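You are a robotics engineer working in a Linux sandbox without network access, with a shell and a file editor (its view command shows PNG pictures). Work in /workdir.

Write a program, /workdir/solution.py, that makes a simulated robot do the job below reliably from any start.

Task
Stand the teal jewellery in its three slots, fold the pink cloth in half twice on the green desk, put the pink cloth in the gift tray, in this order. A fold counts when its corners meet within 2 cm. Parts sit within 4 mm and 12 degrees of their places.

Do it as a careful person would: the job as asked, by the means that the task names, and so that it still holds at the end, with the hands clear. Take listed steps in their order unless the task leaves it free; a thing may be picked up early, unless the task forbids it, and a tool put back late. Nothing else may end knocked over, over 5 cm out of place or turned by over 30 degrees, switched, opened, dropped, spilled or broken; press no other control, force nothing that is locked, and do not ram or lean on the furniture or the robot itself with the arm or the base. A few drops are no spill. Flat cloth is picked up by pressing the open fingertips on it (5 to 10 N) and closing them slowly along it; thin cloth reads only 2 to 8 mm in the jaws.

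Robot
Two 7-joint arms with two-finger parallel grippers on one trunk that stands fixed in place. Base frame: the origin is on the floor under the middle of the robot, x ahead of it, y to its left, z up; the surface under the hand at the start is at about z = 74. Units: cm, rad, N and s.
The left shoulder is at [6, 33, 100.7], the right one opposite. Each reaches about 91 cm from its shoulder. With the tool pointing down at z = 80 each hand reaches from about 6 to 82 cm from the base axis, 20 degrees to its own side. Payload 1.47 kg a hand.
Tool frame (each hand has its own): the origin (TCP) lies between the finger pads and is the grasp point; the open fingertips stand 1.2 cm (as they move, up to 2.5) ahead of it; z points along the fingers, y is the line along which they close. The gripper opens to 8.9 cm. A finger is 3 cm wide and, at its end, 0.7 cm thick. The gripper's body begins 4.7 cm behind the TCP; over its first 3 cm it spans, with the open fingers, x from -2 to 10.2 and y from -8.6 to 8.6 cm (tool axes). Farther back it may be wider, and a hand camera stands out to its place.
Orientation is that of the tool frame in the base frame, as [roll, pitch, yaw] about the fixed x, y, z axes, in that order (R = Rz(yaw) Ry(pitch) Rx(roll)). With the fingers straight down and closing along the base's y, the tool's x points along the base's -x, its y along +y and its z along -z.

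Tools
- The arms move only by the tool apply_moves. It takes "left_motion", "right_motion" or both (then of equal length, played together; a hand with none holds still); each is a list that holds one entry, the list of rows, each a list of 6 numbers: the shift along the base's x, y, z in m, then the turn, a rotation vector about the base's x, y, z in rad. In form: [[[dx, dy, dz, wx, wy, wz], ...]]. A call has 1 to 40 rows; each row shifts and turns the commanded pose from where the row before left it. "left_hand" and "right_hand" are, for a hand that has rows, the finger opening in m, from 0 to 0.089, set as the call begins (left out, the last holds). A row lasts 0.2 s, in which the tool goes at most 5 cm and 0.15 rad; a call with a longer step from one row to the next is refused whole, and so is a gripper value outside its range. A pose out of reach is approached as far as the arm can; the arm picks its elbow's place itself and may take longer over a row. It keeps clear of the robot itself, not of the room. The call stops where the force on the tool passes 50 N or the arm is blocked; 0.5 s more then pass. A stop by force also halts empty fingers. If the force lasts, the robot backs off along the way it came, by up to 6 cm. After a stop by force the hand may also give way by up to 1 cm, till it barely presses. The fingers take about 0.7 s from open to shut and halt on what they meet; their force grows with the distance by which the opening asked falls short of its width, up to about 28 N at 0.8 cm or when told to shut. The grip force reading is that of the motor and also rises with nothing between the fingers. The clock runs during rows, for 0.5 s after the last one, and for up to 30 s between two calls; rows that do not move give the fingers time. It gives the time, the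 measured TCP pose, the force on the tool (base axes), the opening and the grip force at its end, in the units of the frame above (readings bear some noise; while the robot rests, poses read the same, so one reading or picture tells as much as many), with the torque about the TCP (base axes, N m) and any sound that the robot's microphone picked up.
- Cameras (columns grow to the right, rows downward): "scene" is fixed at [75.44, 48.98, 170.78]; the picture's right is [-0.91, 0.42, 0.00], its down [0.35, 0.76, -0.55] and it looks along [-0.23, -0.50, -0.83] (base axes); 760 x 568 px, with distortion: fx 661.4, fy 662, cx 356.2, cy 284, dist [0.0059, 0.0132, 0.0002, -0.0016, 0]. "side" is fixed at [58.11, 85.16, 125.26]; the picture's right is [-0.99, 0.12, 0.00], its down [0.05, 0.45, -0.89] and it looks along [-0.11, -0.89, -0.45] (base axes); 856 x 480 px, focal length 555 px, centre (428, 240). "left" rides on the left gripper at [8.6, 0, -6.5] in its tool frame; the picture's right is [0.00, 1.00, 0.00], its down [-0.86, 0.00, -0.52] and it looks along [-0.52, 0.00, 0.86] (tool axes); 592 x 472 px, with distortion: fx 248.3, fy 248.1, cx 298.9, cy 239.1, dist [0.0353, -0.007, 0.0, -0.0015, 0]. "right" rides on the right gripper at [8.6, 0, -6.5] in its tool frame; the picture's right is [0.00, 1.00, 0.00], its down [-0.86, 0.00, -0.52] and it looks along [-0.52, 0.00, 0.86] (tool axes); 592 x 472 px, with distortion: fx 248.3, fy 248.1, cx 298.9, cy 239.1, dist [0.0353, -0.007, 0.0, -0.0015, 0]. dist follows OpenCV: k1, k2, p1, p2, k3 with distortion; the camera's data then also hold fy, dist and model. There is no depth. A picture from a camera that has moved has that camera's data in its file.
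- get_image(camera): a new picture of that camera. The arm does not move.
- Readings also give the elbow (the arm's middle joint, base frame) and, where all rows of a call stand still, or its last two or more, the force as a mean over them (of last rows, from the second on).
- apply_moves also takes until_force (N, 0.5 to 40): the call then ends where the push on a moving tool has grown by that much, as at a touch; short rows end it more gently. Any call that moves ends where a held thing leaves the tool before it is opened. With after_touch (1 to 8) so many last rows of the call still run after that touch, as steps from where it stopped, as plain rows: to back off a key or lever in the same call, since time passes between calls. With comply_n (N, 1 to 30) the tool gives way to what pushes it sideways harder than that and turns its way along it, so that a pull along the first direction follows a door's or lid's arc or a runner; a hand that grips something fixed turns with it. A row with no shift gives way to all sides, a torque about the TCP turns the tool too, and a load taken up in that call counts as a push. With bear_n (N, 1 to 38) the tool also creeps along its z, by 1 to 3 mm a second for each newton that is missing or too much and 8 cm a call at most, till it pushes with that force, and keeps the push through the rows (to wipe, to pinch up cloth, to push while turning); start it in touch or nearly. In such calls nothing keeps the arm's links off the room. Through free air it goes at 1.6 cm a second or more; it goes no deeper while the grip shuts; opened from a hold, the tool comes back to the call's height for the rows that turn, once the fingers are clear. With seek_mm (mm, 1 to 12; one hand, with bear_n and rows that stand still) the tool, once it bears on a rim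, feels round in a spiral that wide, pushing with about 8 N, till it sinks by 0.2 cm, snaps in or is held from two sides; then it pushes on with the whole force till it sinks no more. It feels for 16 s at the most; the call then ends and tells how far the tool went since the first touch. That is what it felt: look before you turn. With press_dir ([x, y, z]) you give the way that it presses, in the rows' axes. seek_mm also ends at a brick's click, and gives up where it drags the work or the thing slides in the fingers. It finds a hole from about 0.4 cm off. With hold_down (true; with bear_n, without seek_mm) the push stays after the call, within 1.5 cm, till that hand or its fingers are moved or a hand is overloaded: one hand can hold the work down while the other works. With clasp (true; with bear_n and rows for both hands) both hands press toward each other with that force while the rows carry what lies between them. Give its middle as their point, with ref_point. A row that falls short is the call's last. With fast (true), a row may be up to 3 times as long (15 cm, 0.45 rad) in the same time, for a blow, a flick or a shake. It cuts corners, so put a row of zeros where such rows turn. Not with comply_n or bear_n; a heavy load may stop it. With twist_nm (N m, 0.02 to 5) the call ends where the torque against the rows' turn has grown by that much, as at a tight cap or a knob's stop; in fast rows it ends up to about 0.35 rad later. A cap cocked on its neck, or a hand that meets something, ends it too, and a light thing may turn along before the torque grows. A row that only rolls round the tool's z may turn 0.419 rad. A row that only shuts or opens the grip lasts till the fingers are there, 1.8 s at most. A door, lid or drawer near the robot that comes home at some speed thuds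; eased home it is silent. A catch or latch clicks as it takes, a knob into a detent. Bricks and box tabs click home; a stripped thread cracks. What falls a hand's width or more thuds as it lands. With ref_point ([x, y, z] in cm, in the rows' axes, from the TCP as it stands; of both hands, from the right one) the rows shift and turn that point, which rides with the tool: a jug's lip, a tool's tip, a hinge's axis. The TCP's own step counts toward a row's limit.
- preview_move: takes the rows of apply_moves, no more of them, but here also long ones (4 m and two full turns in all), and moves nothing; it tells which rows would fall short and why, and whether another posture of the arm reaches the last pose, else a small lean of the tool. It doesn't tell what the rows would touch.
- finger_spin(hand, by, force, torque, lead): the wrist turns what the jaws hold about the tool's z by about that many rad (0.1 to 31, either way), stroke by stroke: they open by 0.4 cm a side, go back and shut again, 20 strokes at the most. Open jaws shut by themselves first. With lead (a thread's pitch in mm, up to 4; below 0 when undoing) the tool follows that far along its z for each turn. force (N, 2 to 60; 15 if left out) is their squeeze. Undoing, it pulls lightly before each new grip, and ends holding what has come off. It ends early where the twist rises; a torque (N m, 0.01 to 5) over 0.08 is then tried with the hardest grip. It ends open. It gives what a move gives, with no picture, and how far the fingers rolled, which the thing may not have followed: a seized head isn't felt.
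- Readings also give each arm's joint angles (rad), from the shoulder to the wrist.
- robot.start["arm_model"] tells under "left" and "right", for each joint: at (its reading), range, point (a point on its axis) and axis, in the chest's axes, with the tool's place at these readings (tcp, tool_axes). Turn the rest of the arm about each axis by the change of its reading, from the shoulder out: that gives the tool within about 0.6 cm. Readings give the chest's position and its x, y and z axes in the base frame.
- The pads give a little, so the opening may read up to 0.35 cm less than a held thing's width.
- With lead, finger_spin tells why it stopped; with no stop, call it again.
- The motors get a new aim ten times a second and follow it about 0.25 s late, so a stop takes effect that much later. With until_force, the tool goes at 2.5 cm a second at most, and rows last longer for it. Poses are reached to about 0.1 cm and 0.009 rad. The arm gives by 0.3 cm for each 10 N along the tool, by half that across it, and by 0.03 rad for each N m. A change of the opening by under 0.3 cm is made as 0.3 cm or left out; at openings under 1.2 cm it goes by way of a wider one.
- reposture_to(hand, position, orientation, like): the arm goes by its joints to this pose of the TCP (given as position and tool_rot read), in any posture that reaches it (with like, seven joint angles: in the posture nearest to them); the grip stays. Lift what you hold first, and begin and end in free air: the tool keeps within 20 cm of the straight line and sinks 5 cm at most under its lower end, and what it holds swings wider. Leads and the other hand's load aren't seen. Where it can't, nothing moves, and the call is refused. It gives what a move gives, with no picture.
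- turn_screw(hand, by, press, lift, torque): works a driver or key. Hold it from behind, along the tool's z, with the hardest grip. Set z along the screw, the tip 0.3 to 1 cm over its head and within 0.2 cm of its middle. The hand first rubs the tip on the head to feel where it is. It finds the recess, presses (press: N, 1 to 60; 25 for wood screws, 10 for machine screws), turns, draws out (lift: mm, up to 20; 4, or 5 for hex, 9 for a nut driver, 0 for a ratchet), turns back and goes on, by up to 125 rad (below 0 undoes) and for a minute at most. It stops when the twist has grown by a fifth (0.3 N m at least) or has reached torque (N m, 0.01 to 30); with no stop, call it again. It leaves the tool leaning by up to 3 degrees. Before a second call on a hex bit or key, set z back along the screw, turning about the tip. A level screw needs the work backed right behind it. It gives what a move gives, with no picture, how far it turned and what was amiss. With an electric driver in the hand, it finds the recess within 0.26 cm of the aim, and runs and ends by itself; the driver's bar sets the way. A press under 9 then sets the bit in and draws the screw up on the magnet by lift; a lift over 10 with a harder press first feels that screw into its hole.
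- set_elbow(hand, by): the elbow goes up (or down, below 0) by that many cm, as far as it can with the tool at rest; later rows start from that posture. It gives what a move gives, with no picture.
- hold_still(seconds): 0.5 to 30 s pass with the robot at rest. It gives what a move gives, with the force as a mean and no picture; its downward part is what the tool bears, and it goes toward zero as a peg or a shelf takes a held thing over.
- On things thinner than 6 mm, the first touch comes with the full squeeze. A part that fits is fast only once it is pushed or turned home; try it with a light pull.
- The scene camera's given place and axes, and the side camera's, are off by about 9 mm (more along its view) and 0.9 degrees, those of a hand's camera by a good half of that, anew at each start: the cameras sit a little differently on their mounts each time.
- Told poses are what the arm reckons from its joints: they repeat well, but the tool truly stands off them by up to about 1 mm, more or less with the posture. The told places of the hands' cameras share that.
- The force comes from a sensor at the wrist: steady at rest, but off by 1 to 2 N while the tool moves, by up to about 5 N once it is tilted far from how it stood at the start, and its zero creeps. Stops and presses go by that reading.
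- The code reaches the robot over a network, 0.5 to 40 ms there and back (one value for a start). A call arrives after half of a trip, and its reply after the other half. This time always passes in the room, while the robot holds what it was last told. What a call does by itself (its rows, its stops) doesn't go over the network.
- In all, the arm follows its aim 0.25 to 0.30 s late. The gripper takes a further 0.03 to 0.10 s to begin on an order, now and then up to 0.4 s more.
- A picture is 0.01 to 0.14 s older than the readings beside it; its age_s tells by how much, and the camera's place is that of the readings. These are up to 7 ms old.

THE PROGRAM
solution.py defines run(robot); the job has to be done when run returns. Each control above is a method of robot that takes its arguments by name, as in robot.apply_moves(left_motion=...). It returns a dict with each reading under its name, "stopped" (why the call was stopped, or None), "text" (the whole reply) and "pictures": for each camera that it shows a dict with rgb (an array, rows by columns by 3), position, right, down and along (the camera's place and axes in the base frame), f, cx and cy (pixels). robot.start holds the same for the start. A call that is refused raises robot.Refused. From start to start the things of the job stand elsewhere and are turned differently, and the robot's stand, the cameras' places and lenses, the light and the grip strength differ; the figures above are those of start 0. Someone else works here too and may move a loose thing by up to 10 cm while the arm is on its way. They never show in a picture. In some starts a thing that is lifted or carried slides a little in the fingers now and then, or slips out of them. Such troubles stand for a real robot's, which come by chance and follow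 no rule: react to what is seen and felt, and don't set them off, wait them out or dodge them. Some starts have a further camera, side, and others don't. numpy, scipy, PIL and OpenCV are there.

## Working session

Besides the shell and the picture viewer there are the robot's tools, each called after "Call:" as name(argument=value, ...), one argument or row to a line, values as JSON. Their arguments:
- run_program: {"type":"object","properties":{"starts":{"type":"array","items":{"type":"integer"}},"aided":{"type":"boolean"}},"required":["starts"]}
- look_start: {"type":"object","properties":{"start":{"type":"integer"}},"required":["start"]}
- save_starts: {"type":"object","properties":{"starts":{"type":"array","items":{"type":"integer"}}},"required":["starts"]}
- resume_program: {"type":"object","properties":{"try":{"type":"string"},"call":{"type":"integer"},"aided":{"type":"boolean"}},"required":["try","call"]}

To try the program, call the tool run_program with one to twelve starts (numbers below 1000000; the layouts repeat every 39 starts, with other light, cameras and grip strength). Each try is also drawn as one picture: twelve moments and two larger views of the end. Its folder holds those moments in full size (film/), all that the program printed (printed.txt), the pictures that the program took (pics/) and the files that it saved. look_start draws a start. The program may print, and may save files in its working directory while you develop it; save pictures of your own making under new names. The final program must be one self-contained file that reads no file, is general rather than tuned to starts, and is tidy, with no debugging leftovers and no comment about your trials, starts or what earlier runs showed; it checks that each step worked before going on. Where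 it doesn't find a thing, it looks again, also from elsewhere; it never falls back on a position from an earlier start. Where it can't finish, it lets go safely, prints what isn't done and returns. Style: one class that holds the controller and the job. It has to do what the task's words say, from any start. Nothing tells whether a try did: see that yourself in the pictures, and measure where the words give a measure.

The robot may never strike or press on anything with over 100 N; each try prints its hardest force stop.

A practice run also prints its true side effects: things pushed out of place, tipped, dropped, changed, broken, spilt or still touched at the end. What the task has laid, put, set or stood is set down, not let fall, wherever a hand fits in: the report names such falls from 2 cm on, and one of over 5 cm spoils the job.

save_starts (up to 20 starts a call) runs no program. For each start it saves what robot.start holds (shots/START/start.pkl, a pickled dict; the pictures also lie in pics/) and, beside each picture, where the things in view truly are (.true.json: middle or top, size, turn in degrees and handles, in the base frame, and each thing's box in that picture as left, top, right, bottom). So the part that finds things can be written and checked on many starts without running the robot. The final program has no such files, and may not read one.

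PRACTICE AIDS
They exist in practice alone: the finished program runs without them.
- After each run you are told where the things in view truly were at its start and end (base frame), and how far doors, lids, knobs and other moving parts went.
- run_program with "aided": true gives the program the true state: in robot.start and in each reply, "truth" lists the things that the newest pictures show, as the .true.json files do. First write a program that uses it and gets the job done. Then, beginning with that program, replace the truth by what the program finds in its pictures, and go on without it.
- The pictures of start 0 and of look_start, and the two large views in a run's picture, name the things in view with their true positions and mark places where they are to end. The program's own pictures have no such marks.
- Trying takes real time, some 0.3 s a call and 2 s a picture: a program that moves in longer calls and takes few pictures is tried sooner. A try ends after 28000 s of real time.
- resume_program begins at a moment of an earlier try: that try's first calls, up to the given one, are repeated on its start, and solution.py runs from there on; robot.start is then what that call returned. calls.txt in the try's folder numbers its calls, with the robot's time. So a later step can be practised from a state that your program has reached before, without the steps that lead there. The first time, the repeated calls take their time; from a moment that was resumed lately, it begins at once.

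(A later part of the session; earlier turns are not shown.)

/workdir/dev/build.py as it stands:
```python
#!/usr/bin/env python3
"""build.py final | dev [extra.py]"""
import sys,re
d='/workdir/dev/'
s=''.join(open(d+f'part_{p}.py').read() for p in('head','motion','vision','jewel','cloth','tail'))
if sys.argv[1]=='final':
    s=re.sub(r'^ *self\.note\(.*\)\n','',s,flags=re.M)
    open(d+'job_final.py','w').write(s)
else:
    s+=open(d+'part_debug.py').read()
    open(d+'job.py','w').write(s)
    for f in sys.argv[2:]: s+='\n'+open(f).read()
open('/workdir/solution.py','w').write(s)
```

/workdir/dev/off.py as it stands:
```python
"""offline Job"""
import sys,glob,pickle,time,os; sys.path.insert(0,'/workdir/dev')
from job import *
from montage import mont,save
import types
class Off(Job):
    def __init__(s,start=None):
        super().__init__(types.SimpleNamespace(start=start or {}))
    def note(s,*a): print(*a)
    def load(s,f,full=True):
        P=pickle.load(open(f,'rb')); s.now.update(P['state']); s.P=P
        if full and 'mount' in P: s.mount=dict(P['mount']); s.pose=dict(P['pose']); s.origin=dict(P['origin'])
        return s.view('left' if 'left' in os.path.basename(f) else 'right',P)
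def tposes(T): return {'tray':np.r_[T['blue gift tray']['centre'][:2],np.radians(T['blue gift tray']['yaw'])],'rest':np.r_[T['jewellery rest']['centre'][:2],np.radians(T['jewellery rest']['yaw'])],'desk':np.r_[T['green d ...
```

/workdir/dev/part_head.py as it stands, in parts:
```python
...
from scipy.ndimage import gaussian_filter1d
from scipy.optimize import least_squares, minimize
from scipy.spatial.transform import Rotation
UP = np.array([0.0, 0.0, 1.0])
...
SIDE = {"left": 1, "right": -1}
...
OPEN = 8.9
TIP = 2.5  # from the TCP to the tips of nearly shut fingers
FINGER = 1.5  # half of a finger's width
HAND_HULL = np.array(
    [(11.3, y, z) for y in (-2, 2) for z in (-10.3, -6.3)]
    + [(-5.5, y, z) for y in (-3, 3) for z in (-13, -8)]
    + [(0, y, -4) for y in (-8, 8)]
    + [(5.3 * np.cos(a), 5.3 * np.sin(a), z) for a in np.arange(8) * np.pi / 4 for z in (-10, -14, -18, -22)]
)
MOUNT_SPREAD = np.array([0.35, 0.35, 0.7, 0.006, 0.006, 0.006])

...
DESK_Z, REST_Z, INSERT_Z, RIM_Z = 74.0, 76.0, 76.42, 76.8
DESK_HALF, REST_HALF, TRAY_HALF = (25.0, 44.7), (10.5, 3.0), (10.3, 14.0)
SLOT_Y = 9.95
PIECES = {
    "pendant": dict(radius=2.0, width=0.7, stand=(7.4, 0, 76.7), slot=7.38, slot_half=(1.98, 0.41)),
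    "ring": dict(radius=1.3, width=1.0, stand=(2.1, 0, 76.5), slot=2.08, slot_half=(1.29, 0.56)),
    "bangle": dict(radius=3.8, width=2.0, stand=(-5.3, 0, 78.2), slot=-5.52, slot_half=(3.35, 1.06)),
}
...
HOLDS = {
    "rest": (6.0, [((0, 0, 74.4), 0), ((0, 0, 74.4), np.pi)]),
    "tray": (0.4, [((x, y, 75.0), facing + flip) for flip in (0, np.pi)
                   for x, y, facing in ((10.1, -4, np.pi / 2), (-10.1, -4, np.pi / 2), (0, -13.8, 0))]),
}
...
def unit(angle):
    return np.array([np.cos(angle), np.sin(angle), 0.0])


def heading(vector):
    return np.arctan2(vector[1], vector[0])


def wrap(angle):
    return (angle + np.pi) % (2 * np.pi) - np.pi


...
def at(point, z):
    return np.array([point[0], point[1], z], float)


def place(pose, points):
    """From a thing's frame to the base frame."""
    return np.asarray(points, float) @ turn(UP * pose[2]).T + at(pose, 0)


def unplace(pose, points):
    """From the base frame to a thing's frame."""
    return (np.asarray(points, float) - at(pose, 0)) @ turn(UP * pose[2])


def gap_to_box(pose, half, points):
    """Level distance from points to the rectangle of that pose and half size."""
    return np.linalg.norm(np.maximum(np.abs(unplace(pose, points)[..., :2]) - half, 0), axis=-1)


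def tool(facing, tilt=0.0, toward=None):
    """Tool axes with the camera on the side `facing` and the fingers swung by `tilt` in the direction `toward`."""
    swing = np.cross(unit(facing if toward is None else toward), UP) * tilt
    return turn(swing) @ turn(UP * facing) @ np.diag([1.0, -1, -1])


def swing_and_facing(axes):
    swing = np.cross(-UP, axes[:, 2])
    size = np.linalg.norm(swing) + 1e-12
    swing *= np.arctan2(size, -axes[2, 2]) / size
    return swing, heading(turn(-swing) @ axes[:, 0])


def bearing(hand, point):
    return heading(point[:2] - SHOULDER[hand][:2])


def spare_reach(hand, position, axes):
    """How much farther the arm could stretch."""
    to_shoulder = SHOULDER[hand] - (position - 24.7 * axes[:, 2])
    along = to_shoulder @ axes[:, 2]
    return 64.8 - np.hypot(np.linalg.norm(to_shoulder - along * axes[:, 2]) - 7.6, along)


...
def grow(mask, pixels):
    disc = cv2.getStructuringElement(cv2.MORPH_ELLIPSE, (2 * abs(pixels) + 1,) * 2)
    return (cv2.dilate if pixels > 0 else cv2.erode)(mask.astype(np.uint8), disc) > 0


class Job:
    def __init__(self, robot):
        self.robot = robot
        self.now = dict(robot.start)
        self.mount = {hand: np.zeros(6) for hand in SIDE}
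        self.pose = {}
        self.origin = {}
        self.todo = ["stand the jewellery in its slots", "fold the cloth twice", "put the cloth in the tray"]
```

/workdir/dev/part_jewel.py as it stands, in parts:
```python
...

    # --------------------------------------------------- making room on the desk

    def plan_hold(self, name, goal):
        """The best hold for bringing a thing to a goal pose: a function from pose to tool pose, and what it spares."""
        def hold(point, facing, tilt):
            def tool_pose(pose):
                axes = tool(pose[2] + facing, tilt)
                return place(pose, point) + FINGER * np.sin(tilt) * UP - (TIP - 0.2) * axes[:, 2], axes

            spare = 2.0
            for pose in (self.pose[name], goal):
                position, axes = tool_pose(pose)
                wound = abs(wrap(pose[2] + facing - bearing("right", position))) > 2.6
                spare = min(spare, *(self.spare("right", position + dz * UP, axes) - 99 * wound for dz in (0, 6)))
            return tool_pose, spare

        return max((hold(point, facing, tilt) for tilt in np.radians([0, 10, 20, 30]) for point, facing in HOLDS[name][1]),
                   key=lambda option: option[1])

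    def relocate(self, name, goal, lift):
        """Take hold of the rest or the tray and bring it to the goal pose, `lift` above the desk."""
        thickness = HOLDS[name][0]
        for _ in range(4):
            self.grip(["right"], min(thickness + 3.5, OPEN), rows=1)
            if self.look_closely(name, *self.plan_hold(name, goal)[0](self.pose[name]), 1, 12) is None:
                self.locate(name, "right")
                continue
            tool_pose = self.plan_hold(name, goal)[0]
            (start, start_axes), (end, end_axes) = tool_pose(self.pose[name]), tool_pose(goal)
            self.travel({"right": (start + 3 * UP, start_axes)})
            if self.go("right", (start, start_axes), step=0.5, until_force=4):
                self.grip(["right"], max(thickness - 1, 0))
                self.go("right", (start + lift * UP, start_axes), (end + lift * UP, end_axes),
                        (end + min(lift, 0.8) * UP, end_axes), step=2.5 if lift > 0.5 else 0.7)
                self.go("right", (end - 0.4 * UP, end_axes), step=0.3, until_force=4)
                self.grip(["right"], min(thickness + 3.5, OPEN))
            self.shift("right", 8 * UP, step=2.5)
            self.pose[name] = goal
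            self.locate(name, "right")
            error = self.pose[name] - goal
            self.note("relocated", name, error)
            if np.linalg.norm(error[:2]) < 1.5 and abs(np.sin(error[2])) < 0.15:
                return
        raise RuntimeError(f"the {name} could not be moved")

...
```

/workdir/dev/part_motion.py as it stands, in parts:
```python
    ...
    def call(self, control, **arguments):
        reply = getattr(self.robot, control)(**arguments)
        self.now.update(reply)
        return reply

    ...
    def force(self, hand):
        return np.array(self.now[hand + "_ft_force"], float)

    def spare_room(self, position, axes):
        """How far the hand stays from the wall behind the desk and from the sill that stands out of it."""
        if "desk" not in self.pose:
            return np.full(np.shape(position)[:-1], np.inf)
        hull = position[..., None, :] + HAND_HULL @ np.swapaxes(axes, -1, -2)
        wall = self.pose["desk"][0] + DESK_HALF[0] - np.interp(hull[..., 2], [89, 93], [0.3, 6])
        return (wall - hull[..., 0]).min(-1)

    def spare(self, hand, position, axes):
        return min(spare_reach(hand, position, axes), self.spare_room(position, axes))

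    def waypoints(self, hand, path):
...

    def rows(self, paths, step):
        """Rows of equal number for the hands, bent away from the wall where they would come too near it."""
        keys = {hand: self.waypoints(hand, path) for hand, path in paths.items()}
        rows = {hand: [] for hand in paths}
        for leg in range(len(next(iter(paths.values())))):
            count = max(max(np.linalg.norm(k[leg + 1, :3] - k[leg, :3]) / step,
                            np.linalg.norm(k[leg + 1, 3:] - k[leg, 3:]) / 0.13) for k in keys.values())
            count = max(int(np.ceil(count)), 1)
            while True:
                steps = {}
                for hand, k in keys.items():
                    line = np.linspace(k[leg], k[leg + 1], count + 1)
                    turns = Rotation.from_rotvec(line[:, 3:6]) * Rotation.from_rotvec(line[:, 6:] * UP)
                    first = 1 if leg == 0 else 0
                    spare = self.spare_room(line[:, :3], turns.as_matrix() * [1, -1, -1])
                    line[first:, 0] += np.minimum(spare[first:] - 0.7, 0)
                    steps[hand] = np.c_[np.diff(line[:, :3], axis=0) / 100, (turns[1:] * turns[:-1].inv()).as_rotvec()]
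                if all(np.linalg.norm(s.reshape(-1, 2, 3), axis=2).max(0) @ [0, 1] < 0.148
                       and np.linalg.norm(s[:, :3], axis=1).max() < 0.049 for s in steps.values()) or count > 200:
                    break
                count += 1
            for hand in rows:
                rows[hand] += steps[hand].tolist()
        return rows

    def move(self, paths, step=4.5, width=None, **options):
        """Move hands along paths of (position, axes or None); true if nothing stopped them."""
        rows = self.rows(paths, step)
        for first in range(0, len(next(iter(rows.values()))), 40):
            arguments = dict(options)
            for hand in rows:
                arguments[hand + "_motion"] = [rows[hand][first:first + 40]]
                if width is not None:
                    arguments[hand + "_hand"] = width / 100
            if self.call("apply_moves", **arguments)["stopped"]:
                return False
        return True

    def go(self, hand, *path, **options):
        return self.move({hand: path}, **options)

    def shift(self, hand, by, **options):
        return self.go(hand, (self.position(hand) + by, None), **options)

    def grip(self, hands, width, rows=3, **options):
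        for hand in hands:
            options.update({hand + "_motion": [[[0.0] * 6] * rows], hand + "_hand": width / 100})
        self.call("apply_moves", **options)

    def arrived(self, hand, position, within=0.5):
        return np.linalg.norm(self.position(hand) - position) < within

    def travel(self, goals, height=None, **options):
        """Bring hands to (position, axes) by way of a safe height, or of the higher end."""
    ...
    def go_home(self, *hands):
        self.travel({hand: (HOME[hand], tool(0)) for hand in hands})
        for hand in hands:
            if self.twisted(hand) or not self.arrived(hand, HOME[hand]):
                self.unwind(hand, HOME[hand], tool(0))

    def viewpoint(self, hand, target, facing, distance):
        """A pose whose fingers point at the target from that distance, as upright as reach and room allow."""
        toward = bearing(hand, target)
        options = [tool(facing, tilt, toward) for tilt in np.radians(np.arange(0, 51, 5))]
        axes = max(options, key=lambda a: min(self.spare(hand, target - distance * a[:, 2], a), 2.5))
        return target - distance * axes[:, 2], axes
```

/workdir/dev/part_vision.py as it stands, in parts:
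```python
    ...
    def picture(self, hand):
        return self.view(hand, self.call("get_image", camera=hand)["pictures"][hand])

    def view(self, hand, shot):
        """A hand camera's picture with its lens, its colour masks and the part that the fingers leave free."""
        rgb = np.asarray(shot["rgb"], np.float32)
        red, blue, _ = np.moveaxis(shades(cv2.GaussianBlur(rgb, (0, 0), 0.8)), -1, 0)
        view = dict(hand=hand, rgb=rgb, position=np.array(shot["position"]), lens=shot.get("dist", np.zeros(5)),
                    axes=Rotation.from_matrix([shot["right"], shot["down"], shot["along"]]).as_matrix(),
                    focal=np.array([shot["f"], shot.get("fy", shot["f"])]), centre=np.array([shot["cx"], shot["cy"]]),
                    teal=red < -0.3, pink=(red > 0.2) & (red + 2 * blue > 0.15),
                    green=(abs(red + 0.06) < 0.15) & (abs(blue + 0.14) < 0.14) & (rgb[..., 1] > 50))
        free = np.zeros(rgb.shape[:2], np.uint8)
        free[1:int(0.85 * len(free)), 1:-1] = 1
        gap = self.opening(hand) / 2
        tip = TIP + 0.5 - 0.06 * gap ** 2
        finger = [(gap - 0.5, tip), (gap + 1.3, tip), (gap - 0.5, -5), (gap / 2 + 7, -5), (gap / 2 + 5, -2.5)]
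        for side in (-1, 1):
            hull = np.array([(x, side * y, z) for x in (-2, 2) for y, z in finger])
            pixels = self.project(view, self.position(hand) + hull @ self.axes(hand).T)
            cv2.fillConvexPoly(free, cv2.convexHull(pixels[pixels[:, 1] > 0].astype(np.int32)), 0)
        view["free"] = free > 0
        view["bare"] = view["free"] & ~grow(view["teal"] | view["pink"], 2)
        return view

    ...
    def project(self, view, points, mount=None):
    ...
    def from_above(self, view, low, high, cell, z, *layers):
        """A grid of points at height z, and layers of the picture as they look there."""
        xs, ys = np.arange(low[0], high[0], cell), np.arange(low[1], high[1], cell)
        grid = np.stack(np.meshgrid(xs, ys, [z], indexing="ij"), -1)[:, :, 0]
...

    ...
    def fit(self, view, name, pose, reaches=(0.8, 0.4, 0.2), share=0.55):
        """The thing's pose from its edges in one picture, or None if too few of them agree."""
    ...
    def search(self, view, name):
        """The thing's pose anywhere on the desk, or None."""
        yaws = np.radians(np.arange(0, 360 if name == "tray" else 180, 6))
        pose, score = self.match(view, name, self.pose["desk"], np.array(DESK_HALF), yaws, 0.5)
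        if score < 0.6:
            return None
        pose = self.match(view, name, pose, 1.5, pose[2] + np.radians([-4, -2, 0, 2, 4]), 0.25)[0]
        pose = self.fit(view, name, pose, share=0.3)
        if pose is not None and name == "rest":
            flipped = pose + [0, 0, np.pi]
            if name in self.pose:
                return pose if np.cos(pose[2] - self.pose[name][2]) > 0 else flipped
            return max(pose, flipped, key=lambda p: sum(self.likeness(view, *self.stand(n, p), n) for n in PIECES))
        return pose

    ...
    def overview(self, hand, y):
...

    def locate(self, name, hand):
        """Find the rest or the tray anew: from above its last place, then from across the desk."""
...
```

View /workdir/view/a.png

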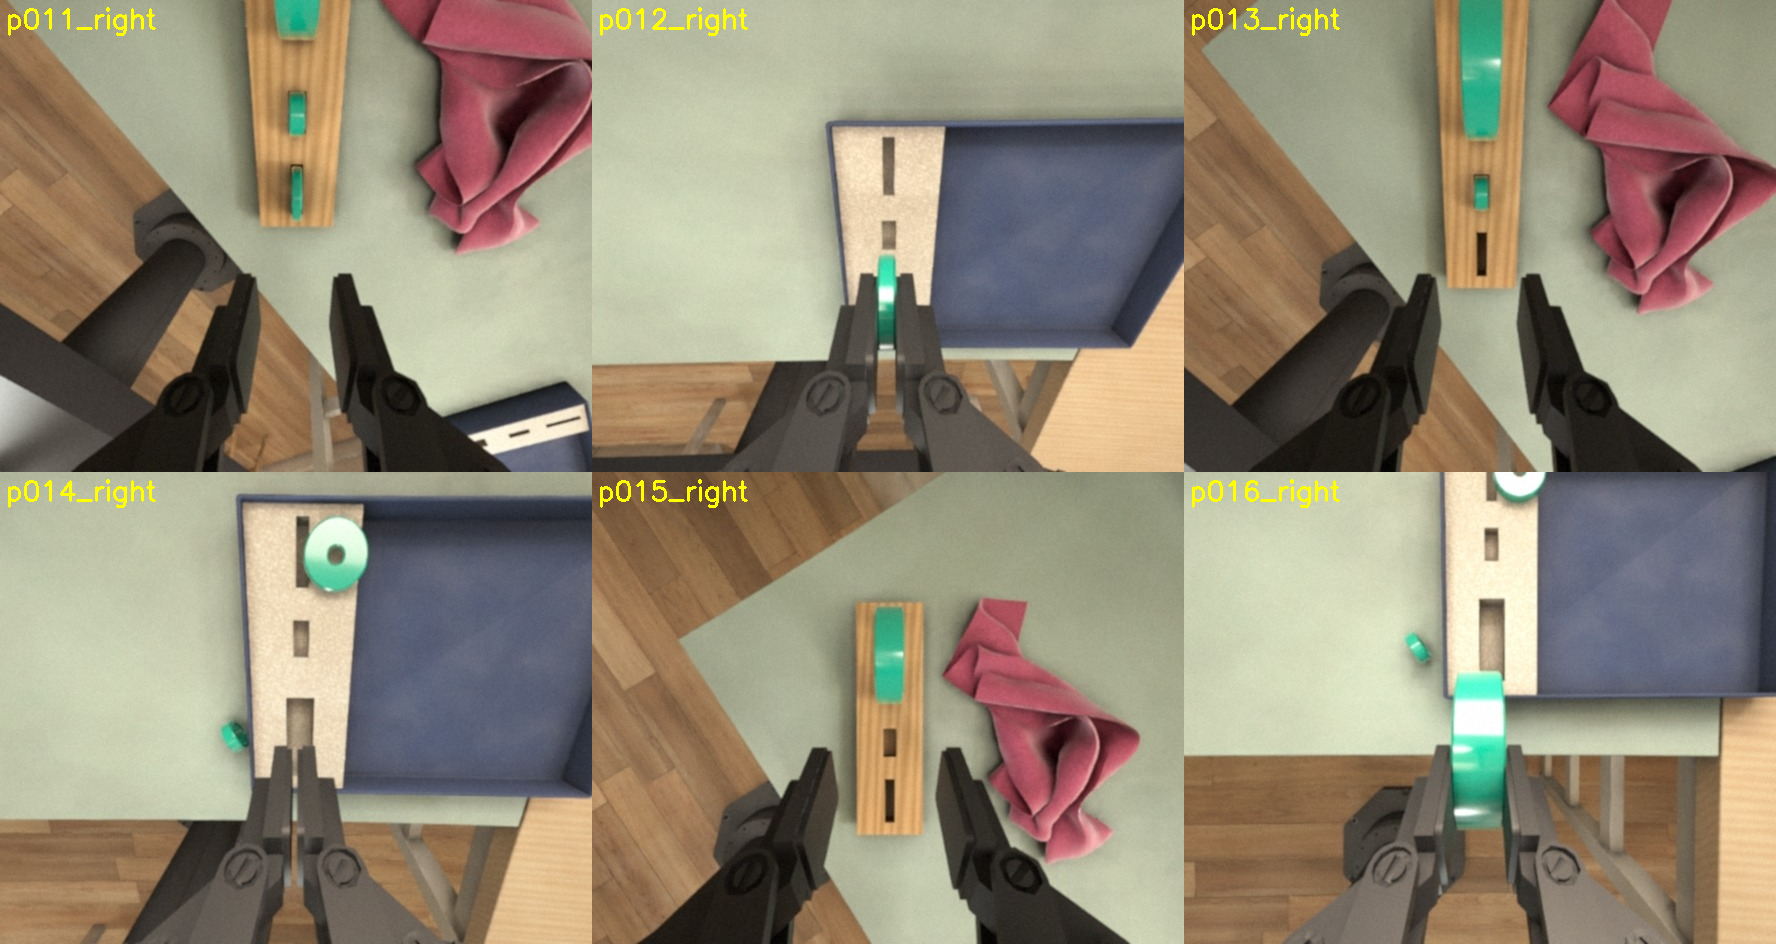

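```bash
cd /workdir; python3 - <<'E'
s=open('dev/part_head.py').read()
s=s.replace('''    + [(0, y, -4) for y in (-8, 8)]
''','')
s=s.replace("from scipy.optimize import least_squares, minimize","from scipy.optimize import least_squares")
s=s.replace('''MOUNT_SPREAD =''','''KNUCKLES = np.array([(x, y, z) for x in (-2, 2) for y in (-1, 1) for z in (-3.5, -7.7)])
MOUNT_SPREAD =''')
s=s.replace('''def swing_and_facing''','''def tip_at(opening):
    """From the TCP to the fingertips, which swing back as they open."""
    return np.sqrt(5.5 ** 2 - (opening / 2 - 0.85) ** 2) - 3


def swing_and_facing''')
s=s.replace('''def gap_to_box''','''def nearest_facing(axis, facing):
    """The facing next to the given one at which the fingers close along the axis."""
    return facing + wrap(2 * (heading(axis) + np.pi / 2 - facing)) / 2


def gap_to_box''')
s=s.replace('''        self.origin = {}
''','''        self.origin = {}
        self.seated = []
''')
open('dev/part_head.py','w').write(s)

s=open('dev/part_motion.py').read()
s=s.replace('''    def spare_room(self, position, axes):''','''    def spare_room(self, position, axes, opening):''')
s=s.replace('''        hull = position[..., None, :] + HAND_HULL @ np.swapaxes(axes, -1, -2)
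        wall = self.pose["desk"][0] + DESK_HALF[0] - np.interp(hull[..., 2], [89, 93], [0.3, 6])
''','''        hull = np.r_[HAND_HULL, KNUCKLES * [1, 6.5 + opening / 4, 1]]
        hull = position[..., None, :] + hull @ np.swapaxes(axes, -1, -2)
        wall = self.pose["desk"][0] + DESK_HALF[0] - np.interp(hull[..., 2], [89, 93], [0.3, 6.2])
''')
s=s.replace('''    def spare(self, hand, position, axes):
        return min(spare_reach(hand, position, axes), self.spare_room(position, axes))
''','''    def spare(self, hand, position, axes, opening=OPEN, rise=0.0):
        """The least that the arm's reach and the room leave over, at a pose and on the way up from it."""
        if abs(wrap(swing_and_facing(axes)[1] - bearing(hand, position))) > 2.6:
            return -np.inf
        return min(min(spare_reach(hand, p, axes), self.spare_room(p, axes, opening))
                   for p in (position, position + rise * UP))
''')
s=s.replace("def rows(self, paths, step):","def rows(self, paths, step, width):").replace("rows = self.rows(paths, step)","rows = self.rows(paths, step, width or 0)")
s=s.replace("turns.as_matrix() * [1, -1, -1])","turns.as_matrix() * [1, -1, -1], max(self.opening(hand), width))")
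open('dev/part_motion.py','w').write(s)

s=open('dev/part_vision.py').read()
s=s.replace("tip = TIP + 0.5 - 0.06 * gap ** 2","tip = tip_at(2 * gap) + 0.55")
open('dev/part_vision.py','w').write(s)

s=open('dev/part_jewel.py').read()
b=s.index('    # --------------------------------------------------- making room')
room=s[b:]
a=room.index('            spare = 2.0\n'); b=room.index('        return max((hold(')
room=room[:a]+'''            return tool_pose, min(2.0, *(self.spare("right", *tool_pose(pose), min(thickness + 3.5, OPEN), 8)
                                         for pose in (self.pose[name], goal)))

        thickness, holds = HOLDS[name]
'''+room[b:].replace("in HOLDS[name][1])","in holds)")
room=room.replace('self.plan_hold(name, goal)[0](self.pose[name]), 1, 12)','self.plan_hold(name, goal)[0](self.pose[name]), 1, 12)')
new='''    # ------------------------------------------------------- seeing the pieces

    def stand(self, name, pose=None):
        """Centre and axis of a piece on the rest."""
        pose = self.pose["rest"] if pose is None else pose
        return place(pose, PIECES[name]["stand"]), unit(pose[2] + np.pi / 2)

    def seat(self, name):
        """Centre and axis of a piece in its slot."""
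        piece, pose = PIECES[name], self.pose["tray"]
        return place(pose, (piece["slot"], SLOT_Y, piece["stand"][2] + INSERT_Z - REST_Z)), unit(pose[2] + np.pi / 2)

    def others(self, name):
        """Name, centre and axis of the other pieces."""
        return [(other, *(self.seat if other in self.seated else self.stand)(other))
                for other in PIECES if other != name]

    def rims(self, view, name, centre, axis):
        """The two rims of a piece in the picture."""
        piece, angles = PIECES[name], np.linspace(0, 2 * np.pi, 48, endpoint=False)[:, None]
        first = np.cross(axis, [0.6, 0.48, 0.64])
        first /= np.linalg.norm(first)
        rim = centre + piece["radius"] * (np.cos(angles) * first + np.sin(angles) * np.cross(axis, first))
        return self.project(view, np.r_[rim - axis * piece["width"] / 2, rim + axis * piece["width"] / 2])

    def silhouette(self, view, name, centre, axis):
        mask, pixels = np.zeros(view["teal"].shape, np.uint8), self.rims(view, name, centre, axis)
        if (pixels > -999).all():
            cv2.fillConvexPoly(mask, cv2.convexHull(np.int32(pixels * 16)), 1, shift=4)
        return mask > 0

    def likeness(self, view, name, centre, axis):
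        """How much of the piece's silhouette is teal, less what is teal just outside it."""
        shape = self.silhouette(view, name, centre, axis)
        border = grow(shape, 5) & ~grow(shape, 1)
        return (view["teal"][shape].sum() - view["teal"][border].sum()) / (shape.sum() + 1)

    def teal_blobs(self, view, name):
        """The pixels of each teal patch that is not one of the other pieces."""
        teal = view["teal"].copy()
        for other in self.others(name):
            teal &= ~grow(self.silhouette(view, *other), 4)
        count, labels = cv2.connectedComponents(grow(teal, 4).astype(np.uint8))
        blobs = [np.argwhere(teal & (labels == label))[:, ::-1] for label in range(1, count)]
        return [blob for blob in blobs if len(blob) > 25]

    def fit_piece(self, views, name, near, shape, starts):
        """Fit `shape`, a function from parameters to centre and axis, to the teal patch nearest to a point."""
        compass = np.array([unit(a)[:2] for a in np.arange(24) * np.pi / 12]).T
        extents = []
        for view in views:
            spot = self.project(view, near)
            blobs = [b for b in self.teal_blobs(view, name) if np.linalg.norm(b - spot, axis=1).min() < 90]
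            if not blobs:
                return None
            extents.append((max(blobs, key=len) @ compass).max(0) + 0.7)

        def misfits(x):
            return np.concatenate([(self.rims(view, name, *shape(x)) @ compass).max(0) - extent
                                   for view, extent in zip(views, extents)])

        rough = [least_squares(misfits, start, loss="soft_l1", max_nfev=30).x for start in starts]
        best = min((least_squares(misfits, x, loss="cauchy", max_nfev=30) for x in rough), key=lambda fit: fit.cost)
        self.note("fit", name, best.x, np.median(np.abs(best.fun)))
        return best.x if np.median(np.abs(best.fun)) < 2 else None

    def offset_in_jaws(self, view, name, offset):
        """The held piece's centre in the tool frame: as it was taken, unless it is seen to have slid."""
        position, axes = self.position("right"), self.axes("right")
        seen = self.fit_piece([view], name, position + axes @ offset,
                              lambda xz: (position + axes @ [xz[0], 0, xz[1]], axes[:, 1]), [offset[[0, 2]]])
        if seen is None or np.linalg.norm(seen - offset[[0, 2]]) < 0.45:
            return offset
        return np.array([seen[0], 0, seen[1]])

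    def spot_stray(self, name, near):
        """Roughly where a piece lies that is neither held nor on the rest: looked for near a point, then all over."""
        desk = self.pose["desk"]
        target = at(near, DESK_Z)
        poses = [("right", self.viewpoint("right", target, bearing("right", target), 24))]
        poses += [(hand, self.overview(hand, desk[1] + y)) for hand, y in (("right", -8), ("right", -30), ("left", 22))]
        for hand, goal in poses:
            if hand == "left":
                self.go_home("right")
            self.travel({hand: goal}, width=OPEN)
            view = self.picture(hand)
            grid = self.from_above(view, desk[:2] - DESK_HALF, desk[:2] + DESK_HALF, 0.4, DESK_Z + 1.5)[0].reshape(-1, 3)
            pixels = self.project(view, grid)
            for blob in sorted(self.teal_blobs(view, name), key=len, reverse=True):
                apart = np.linalg.norm(pixels - (blob.min(0) + blob.max(0)) / 2, axis=1)
                if apart.min() < 8:
                    return grid[np.argmin(apart)]
        raise RuntimeError(f"the {name} was not found")

    def find_stray(self, name, near):
        """Centre and axis of a stray piece, and the hand that looked at it."""
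        def shape(x):
            return x[:3], np.cos(x[4]) * unit(x[3]) + np.sin(x[4]) * UP

        for _ in range(3):
            near = self.spot_stray(name, near)
            hand = "left" if spare_reach("left", at(near, 84), tool(0)) > 2 else "right"
            self.go_home("right" if hand == "left" else "left")
            views = []
            for facing in bearing(hand, near) + np.array([-1.0, 1.0]):
                self.travel({hand: self.viewpoint(hand, near, facing, 14)}, width=OPEN)
                views.append(self.picture(hand))
            starts = [np.r_[near, yaw, rise] for yaw in np.arange(4) * np.pi / 4 for rise in (0, 1.3)]
            found = self.fit_piece(views, name, near, shape, starts)
            if found is not None:
                centre, axis = shape(found)
                return centre, axis * np.copysign(1, axis[2]), hand
        raise RuntimeError(f"how the {name} lies could not be made out")

    # ------------------------------------------------------- moving the pieces

    def holds(self, hand, width):
        return abs(self.opening(hand) - width + 0.1) < 0.3

    def take(self, hand, position, axes, width, opening):
        """Come down over a thing of that width, grip it and lift it a little; the pose it was gripped at, or None."""
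        self.travel({hand: (position + 3.5 * UP, axes)}, width=opening)
        self.go(hand, (position, axes), step=0.5, until_force=3)
        gripped = self.position(hand), self.axes(hand)
        if self.arrived(hand, position, 0.45):
            self.grip([hand], max(width - 0.8, 0))
        self.shift(hand, 2.5 * UP, step=1.25)
        if self.holds(hand, width) and self.now[hand + "_gripper_force"] > 6:
            return gripped
        self.shift(hand, 6 * UP, width=opening)
        return None

    def face_pose(self, name, centre, facing, tilt):
        """The tool pose that takes a standing piece by its faces, no deeper than its slot will allow."""
        piece, axes = PIECES[name], tool(facing, tilt)
        clear = REST_Z + 0.45 - piece["stand"][2] + FINGER * np.sin(abs(tilt))
        return centre - (TIP + max(piece["radius"] - 2, clear / np.cos(tilt))) * axes[:, 2], axes

    def plan_piece(self, name, *places):
        """The least tilt that reaches the piece at all places (centre, axis), their facings, and what it spares."""
        def best(centre, axis, tilt):
            return max((min(self.spare("right", *self.face_pose(name, centre, facing, tilt), opening, 3), 3),
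                        np.cos(facing - bearing("right", centre)), facing)
                       for facing in heading(axis) + np.array([1, -1]) * np.pi / 2)

        opening, plans = PIECES[name]["width"] + 2.4, []
        for tilt in np.radians(np.arange(0, 21 if name == "ring" else 36, 5)):
            spares, _, facings = zip(*(best(*place_, tilt) for place_ in places))
            plans.append((tilt, facings, min(*spares, 1.0)))
        return max(plans, key=lambda plan: plan[2])

    def look_closely(self, thing, position, axes, back, height, **options):
        """Hover near a tool pose and refine the thing's pose; the picture, or None if the thing has moved."""
        hover = position - back * axes[:, 0] - height * axes[:, 2]
        self.travel({"right": (hover, axes)}, height=position[2] + 4, **options)
        self.call("hold_still", seconds=0.5)
        view = self.picture("right")
        pose = self.fit(view, thing, self.pose[thing], (0.6, 0.3, 0.15))
        if pose is None:
            return None
        self.pose[thing] = pose
        return view

    def on_rest(self, name):
        """Look whether the piece stands on the rest, and where the rest is now."""
        for _ in range(3):
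            tilt, facings, _ = self.plan_piece(name, self.stand(name), self.seat(name))
            pose = self.face_pose(name, self.stand(name)[0], facings[0], tilt)
            view = self.look_closely("rest", *pose, 1, 10, width=PIECES[name]["width"] + 2.4)
            if view is not None and self.likeness(view, name, *self.stand(name)) > 0.4:
                return True
            before = self.pose["rest"]
            self.locate("rest", "right")
            if view is not None and np.linalg.norm(self.pose["rest"] - before) < 0.5:
                break
        return False

    def take_by_faces(self, name, centre, axis):
        """Take a standing piece; its centre in the tool frame, or None."""
        tilt, facings, _ = self.plan_piece(name, (centre, axis), self.seat(name))
        width = PIECES[name]["width"]
        position, axes = self.face_pose(name, centre, facings[0], tilt)
        opening = next((o for o in width + np.array([2.4, 1.4]) if self.headroom(name, position, axes, o) > 0), width + 0.7)
        gripped = self.take("right", position, axes, width, opening)
        return gripped and (centre - gripped[0]) @ gripped[1] * [1, 0, 1]

    def ground(self, name, points):
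        """The height of what stands on the desk at these points, apart from the named piece and the cloth."""
        tray, heights = self.pose["tray"], np.full(len(points), DESK_Z)
        heights[gap_to_box(self.pose["rest"], REST_HALF, points) < 0.15] = REST_Z
        heights[gap_to_box(tray, TRAY_HALF, points) < 0.15] = RIM_Z
        inside = gap_to_box(tray, np.array(TRAY_HALF) - 0.55, points) == 0
        heights[inside] = np.where(unplace(tray, points[inside])[:, 1] > 6, INSERT_Z, DESK_Z + 0.4)
        for other, centre, axis in self.others(name):
            radius, width = PIECES[other]["radius"], PIECES[other]["width"]
            heights[gap_to_box((*centre[:2], heading(axis)), (width / 2, radius), points) < 0.2] = centre[2] + radius
        return heights

    def headroom(self, name, position, axes, opening):
        """How far the tips of the opened fingers stay above what stands round a piece."""
        tips = [(x, side * (opening / 2 + y), tip_at(opening))
                for x in np.linspace(-FINGER, FINGER, 9) for y in (0, 0.4, 0.8) for side in (-1, 1)]
        tips = position + np.array(tips) @ axes.T
        return (tips[:, 2] - self.ground(name, tips)).min()

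    def take_across(self, hand, name, centre, axis):
        """Take a piece across its diameter, sticking out at the side; its centre in the tool frame, or None."""
        radius, width = PIECES[name]["radius"], PIECES[name]["width"]
        opening, options = min(2 * radius + 1.4, OPEN), []
        low = centre[2] - max(width / 2 - 0.15, 0.3 if axis[2] < 0.95 else 0)
        for facing in heading(axis) + np.radians(np.arange(0, 360, 10 if axis[2] > 0.95 else 180)):
            for tilt in np.radians([0, 15, 30]):
                axes = tool(facing, tilt)
                tips = at(centre + (1.1 if radius < FINGER else 0.5) * unit(facing), low + FINGER * np.sin(tilt) / 2)
                position = tips - tip_at(2 * radius) * axes[:, 2]
                spare = self.spare(hand, position, axes, opening, 4)
                options.append((min(spare, 1), min(self.headroom(name, position, axes, opening), -0.1), -tilt,
                                np.cos(facing - bearing(hand, centre)), facing, position))
        _, _, tilt, _, facing, position = max(options, key=lambda option: option[:4])
        gripped = self.take(hand, position, tool(facing, -tilt), 2 * radius, opening)
        return gripped and (centre - gripped[0]) @ gripped[1] * [1, 0, 1]

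    def set_down(self, hand, name):
        """Lay the held piece on a free part of the desk that both hands reach; where it was laid."""
        desk = self.pose["desk"]
        spots = np.mgrid[-20:-10:2.0, -20:35:2.0, 0:1].reshape(3, -1).T + at(desk, 82)
        room = np.minimum(gap_to_box(self.pose["tray"], TRAY_HALF, spots), gap_to_box(self.pose["rest"], REST_HALF, spots))
        spot = max(zip(spots, room), key=lambda s: min(s[1], *(spare_reach(h, s[0], tool(0)) + 3 for h in SIDE)))[0]
        self.travel({hand: (spot, tool(bearing(hand, spot)))}, height=86)
        self.go(hand, (at(spot, DESK_Z), None), step=0.5, until_force=2)
        self.grip([hand], min(self.opening(hand) + 1.5, OPEN))
        self.shift(hand, 9 * UP)
        return spot

    def hand_over(self, name, offset):
        """Pass a piece that the left hand holds across to the right hand, by its faces; its centre there, or None."""
        radius, width = PIECES[name]["radius"], PIECES[name]["width"]
        middle = np.array([max(self.pose["desk"][0] - 11, 44), 0, 87.5])
        giving, taking = tool(np.pi / 2, -np.pi / 4), tool(0, np.pi / 4, np.pi / 2)
        taken = np.array([0, 0, TIP + max(radius - 2, 0.6)])
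        self.travel({"right": (middle - taking @ (taken + [0, 0, 9]), taking)}, width=width + 2)
        self.travel({"left": (middle - giving @ offset, giving)})
        if self.holds("left", 2 * radius):
            goal = self.position("left") + self.axes("left") @ offset - taking @ taken
            self.go("right", (goal - 2 * taking[:, 2], taking))
            self.go("right", (goal, taking), step=0.3, until_force=3)
            self.grip(["right"], max(width - 0.8, 0))
        passed = self.holds("right", width)
        if passed:
            self.grip(["left"], min(2 * radius + 1.5, OPEN), rows=2)
        else:
            self.grip(["right"], width + 2)
        self.move({hand: [(self.position(hand) + [0, SIDE[hand] * 8, 1], None)] for hand in SIDE})
        if self.holds("left", 2 * radius):
            self.go_home("right")
            self.set_down("left", name)
        self.go_home("left")
        return taken if passed else None

    def take_stray(self, name, near):
        """Get a stray piece into the right hand, by its faces; its centre in the tool frame, or None."""
        centre, axis, hand = self.find_stray(name, near)
        self.note("stray", name, centre, axis, hand)
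        if axis[2] < 0.55:
            self.go_home("left")
            return self.take_by_faces(name, centre, axis)
        offset = self.take_across(hand, name, centre, axis)
        if offset is not None and hand == "left" and self.axes(hand)[:, 2] @ -axis > 0.97:
            return self.hand_over(name, offset)
        if offset is not None:
            self.set_down(hand, name)
        self.go_home("left")
        return None

    def insert(self, name, offset):
        """Stand the held piece in its slot, feeling for it sideways if it meets the edge."""
        piece, tilt = PIECES[name], np.arccos(min(-self.axes("right")[2, 2], 1))
        if tilt > np.radians(37) or self.plan_piece(name, self.seat(name))[0] > tilt:
            tilt = self.plan_piece(name, self.seat(name))[0]
        for _ in range(3):
            centre, axis = self.seat(name)
            facing = max(heading(axis) + np.array([1, -1]) * np.pi / 2, key=lambda facing: (
                min(self.spare("right", centre - tool(facing, tilt) @ offset, tool(facing, tilt), piece["width"], 3), 3),
                np.cos(facing - bearing("right", centre))))
            view = self.look_closely("tray", centre - tool(facing, tilt) @ offset, tool(facing, tilt), 4, 8)
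            if not self.holds("right", piece["width"]):
                return
            if view is None:
                self.locate("tray", "right")
                continue
            offset = self.offset_in_jaws(view, name, offset)
            centre, axis = self.seat(name)
            axes = tool(nearest_facing(axis, facing), tilt)
            home, depth = centre - axes @ offset, INSERT_Z - centre[2] + piece["radius"]
            self.go("right", (home + (depth + 3) * UP, axes), (home + (depth + 1) * UP, axes), step=3)
            for aside in np.array([0, 1, -1, 2, -2, 3, -3]) * 0.07:
                if not self.holds("right", piece["width"]):
                    return
                above = home + aside * axis + (depth + 0.5) * UP
                self.go("right", (above, axes), step=0.5)
                self.go("right", (at(above, home[2] - 0.8), axes), step=0.25, until_force=5)
                self.note("touch", aside, self.position("right") - home, self.force("right"))
                if self.position("right")[2] < home[2] + 0.55 * depth:
                    self.grip(["right"], piece["width"] + 2)
                    self.shift("right", 4 * UP, step=2)
                    return
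                self.shift("right", 0.5 * UP)
        raise RuntimeError(f"the {name} does not go into its slot")

    def in_slot(self, name):
        """Look whether the piece stands in its slot."""
        tilt, facings, _ = self.plan_piece(name, self.seat(name))
        for _ in range(2):
            view = self.look_closely("tray", *self.face_pose(name, self.seat(name)[0], facings[0], tilt), 4, 9)
            if view is not None:
                self.note("in slot", name, self.likeness(view, name, *self.seat(name)))
                return self.likeness(view, name, *self.seat(name)) > 0.55
            self.locate("tray", "right")
        return False

    def stand_piece(self, name):
        """Bring a piece from the rest to its slot, and from wherever it gets to if it slips."""
        left_rest = False
        for _ in range(10):
            centre, axis = self.seat(name)
            pull = max(range(12), key=lambda pull: self.plan_piece(name, (centre - pull * unit(0), axis))[2])
            near = self.position("right") if left_rest else self.stand(name)[0]
            if pull and not left_rest:
                self.relocate("tray", self.pose["tray"] - [pull + 1, 0, 0], 0.1)
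            if not left_rest and self.on_rest(name):
                offset = self.take_by_faces(name, *self.stand(name))
            else:
                offset, left_rest = self.take_stray(name, near), True
            if offset is not None:
                left_rest = True
                self.insert(name, offset)
                near = self.position("right")
                if np.linalg.norm((near - self.seat(name)[0])[:2]) < 7 and self.in_slot(name):
                    return self.seated.append(name)
        raise RuntimeError(f"the {name} could not be brought to its slot")

    def stand_jewellery(self):
        self.go_home("left")
        for name in PIECES:
            self.stand_piece(name)

'''
open('dev/part_jewel.py','w').write(new+room)
s=open('dev/part_vision.py').read()
s=s.replace("self.likeness(view, *self.stand(n, p), n)","self.likeness(view, n, *self.stand(n, p))")
open('dev/part_vision.py','w').write(s)
E
python3 dev/build.py dev; cat > dev/t6.py <<'E'
from off import *
j=Off(); j.note=lambda *a:None
for d in sorted(glob.glob('runs/024_start*')):
    for f in sorted(glob.glob(d+'/p0[12]*right.pkl')):
        v=j.load(f); T=j.P['truth']
        for k,n in enumerate(PIECES):
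            c=np.array(T['teal resin '+n]['centre']); o=(c-j.position('right'))@j.axes('right')
            if np.linalg.norm(o)<6 and j.holds('right',PIECES[n]['width']):
                j.seated=list(PIECES)[:k]; position, axes = j.position("right"), j.axes("right")
                x=j.fit_piece([v],n,c,lambda xz: (position + axes @ [xz[0], 0, xz[1]], axes[:, 1]),[o[[0,2]]+0.3])
                print(d[-3:],n,o,None if x is None else x-o[[0,2]])
E
python3 dev/t6.py
```

```text
100 pendant [-0.01 -0.02  2.4 ] [-1.65  1.66]
100 ring [ 0.02 -0.03  2.57] [-3.85  4.48]
100 bangle [-0.09 -0.03  4.22] [-0.75  1.12]
101 pendant [ 0.01 -0.05  2.5 ] [-0.62  0.43]
101 ring [-0.09 -0.03  2.49] [-2.99  3.29]
101 bangle [-0.04 -0.05  4.34] [-0.43  0.45]
102 pendant [-0.07  0.06  2.39] [-1.56  1.96]
102 ring [-0.14  0.08  2.42] [-1.27  1.46]
102 bangle [0.04 0.06 4.21] [-0.5   0.71]
104 pendant [-0.25  0.05  2.52] [-0.58  0.47]
104 ring [-0.12  0.02  2.41] [-8.98 11.24]
104 bangle [0.06 0.1  4.35] [-0.33  0.13]
105 pendant [-0.01 -0.01  2.49] [-1.11  1.27]
105 ring [-0.11  0.    2.39] [-1.22  1.25]
113 pendant [ 0.   -0.05  2.4 ] [-1.92  2.54]
113 ring [-0.05 -0.08  2.75] [-1.3   1.45]
113 bangle [ 0.   -0.04  4.18] [-0.39  0.6 ]
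130 pendant [-0.11 -0.06  2.45] [-0.77  0.83]
130 bangle [-0.34 -0.05  4.53] [-0.23  0.14]
130 bangle [-0.32  0.01  4.58] [-0.2   0.39]
130 bangle [-0.31 -0.01  4.52] [-0.28  0.23]
131 pendant [-0.2   0.05  3.47] [-0.66  0.66]
131 ring [ 0.02 -0.05  2.39] [-1.69  2.22]
```

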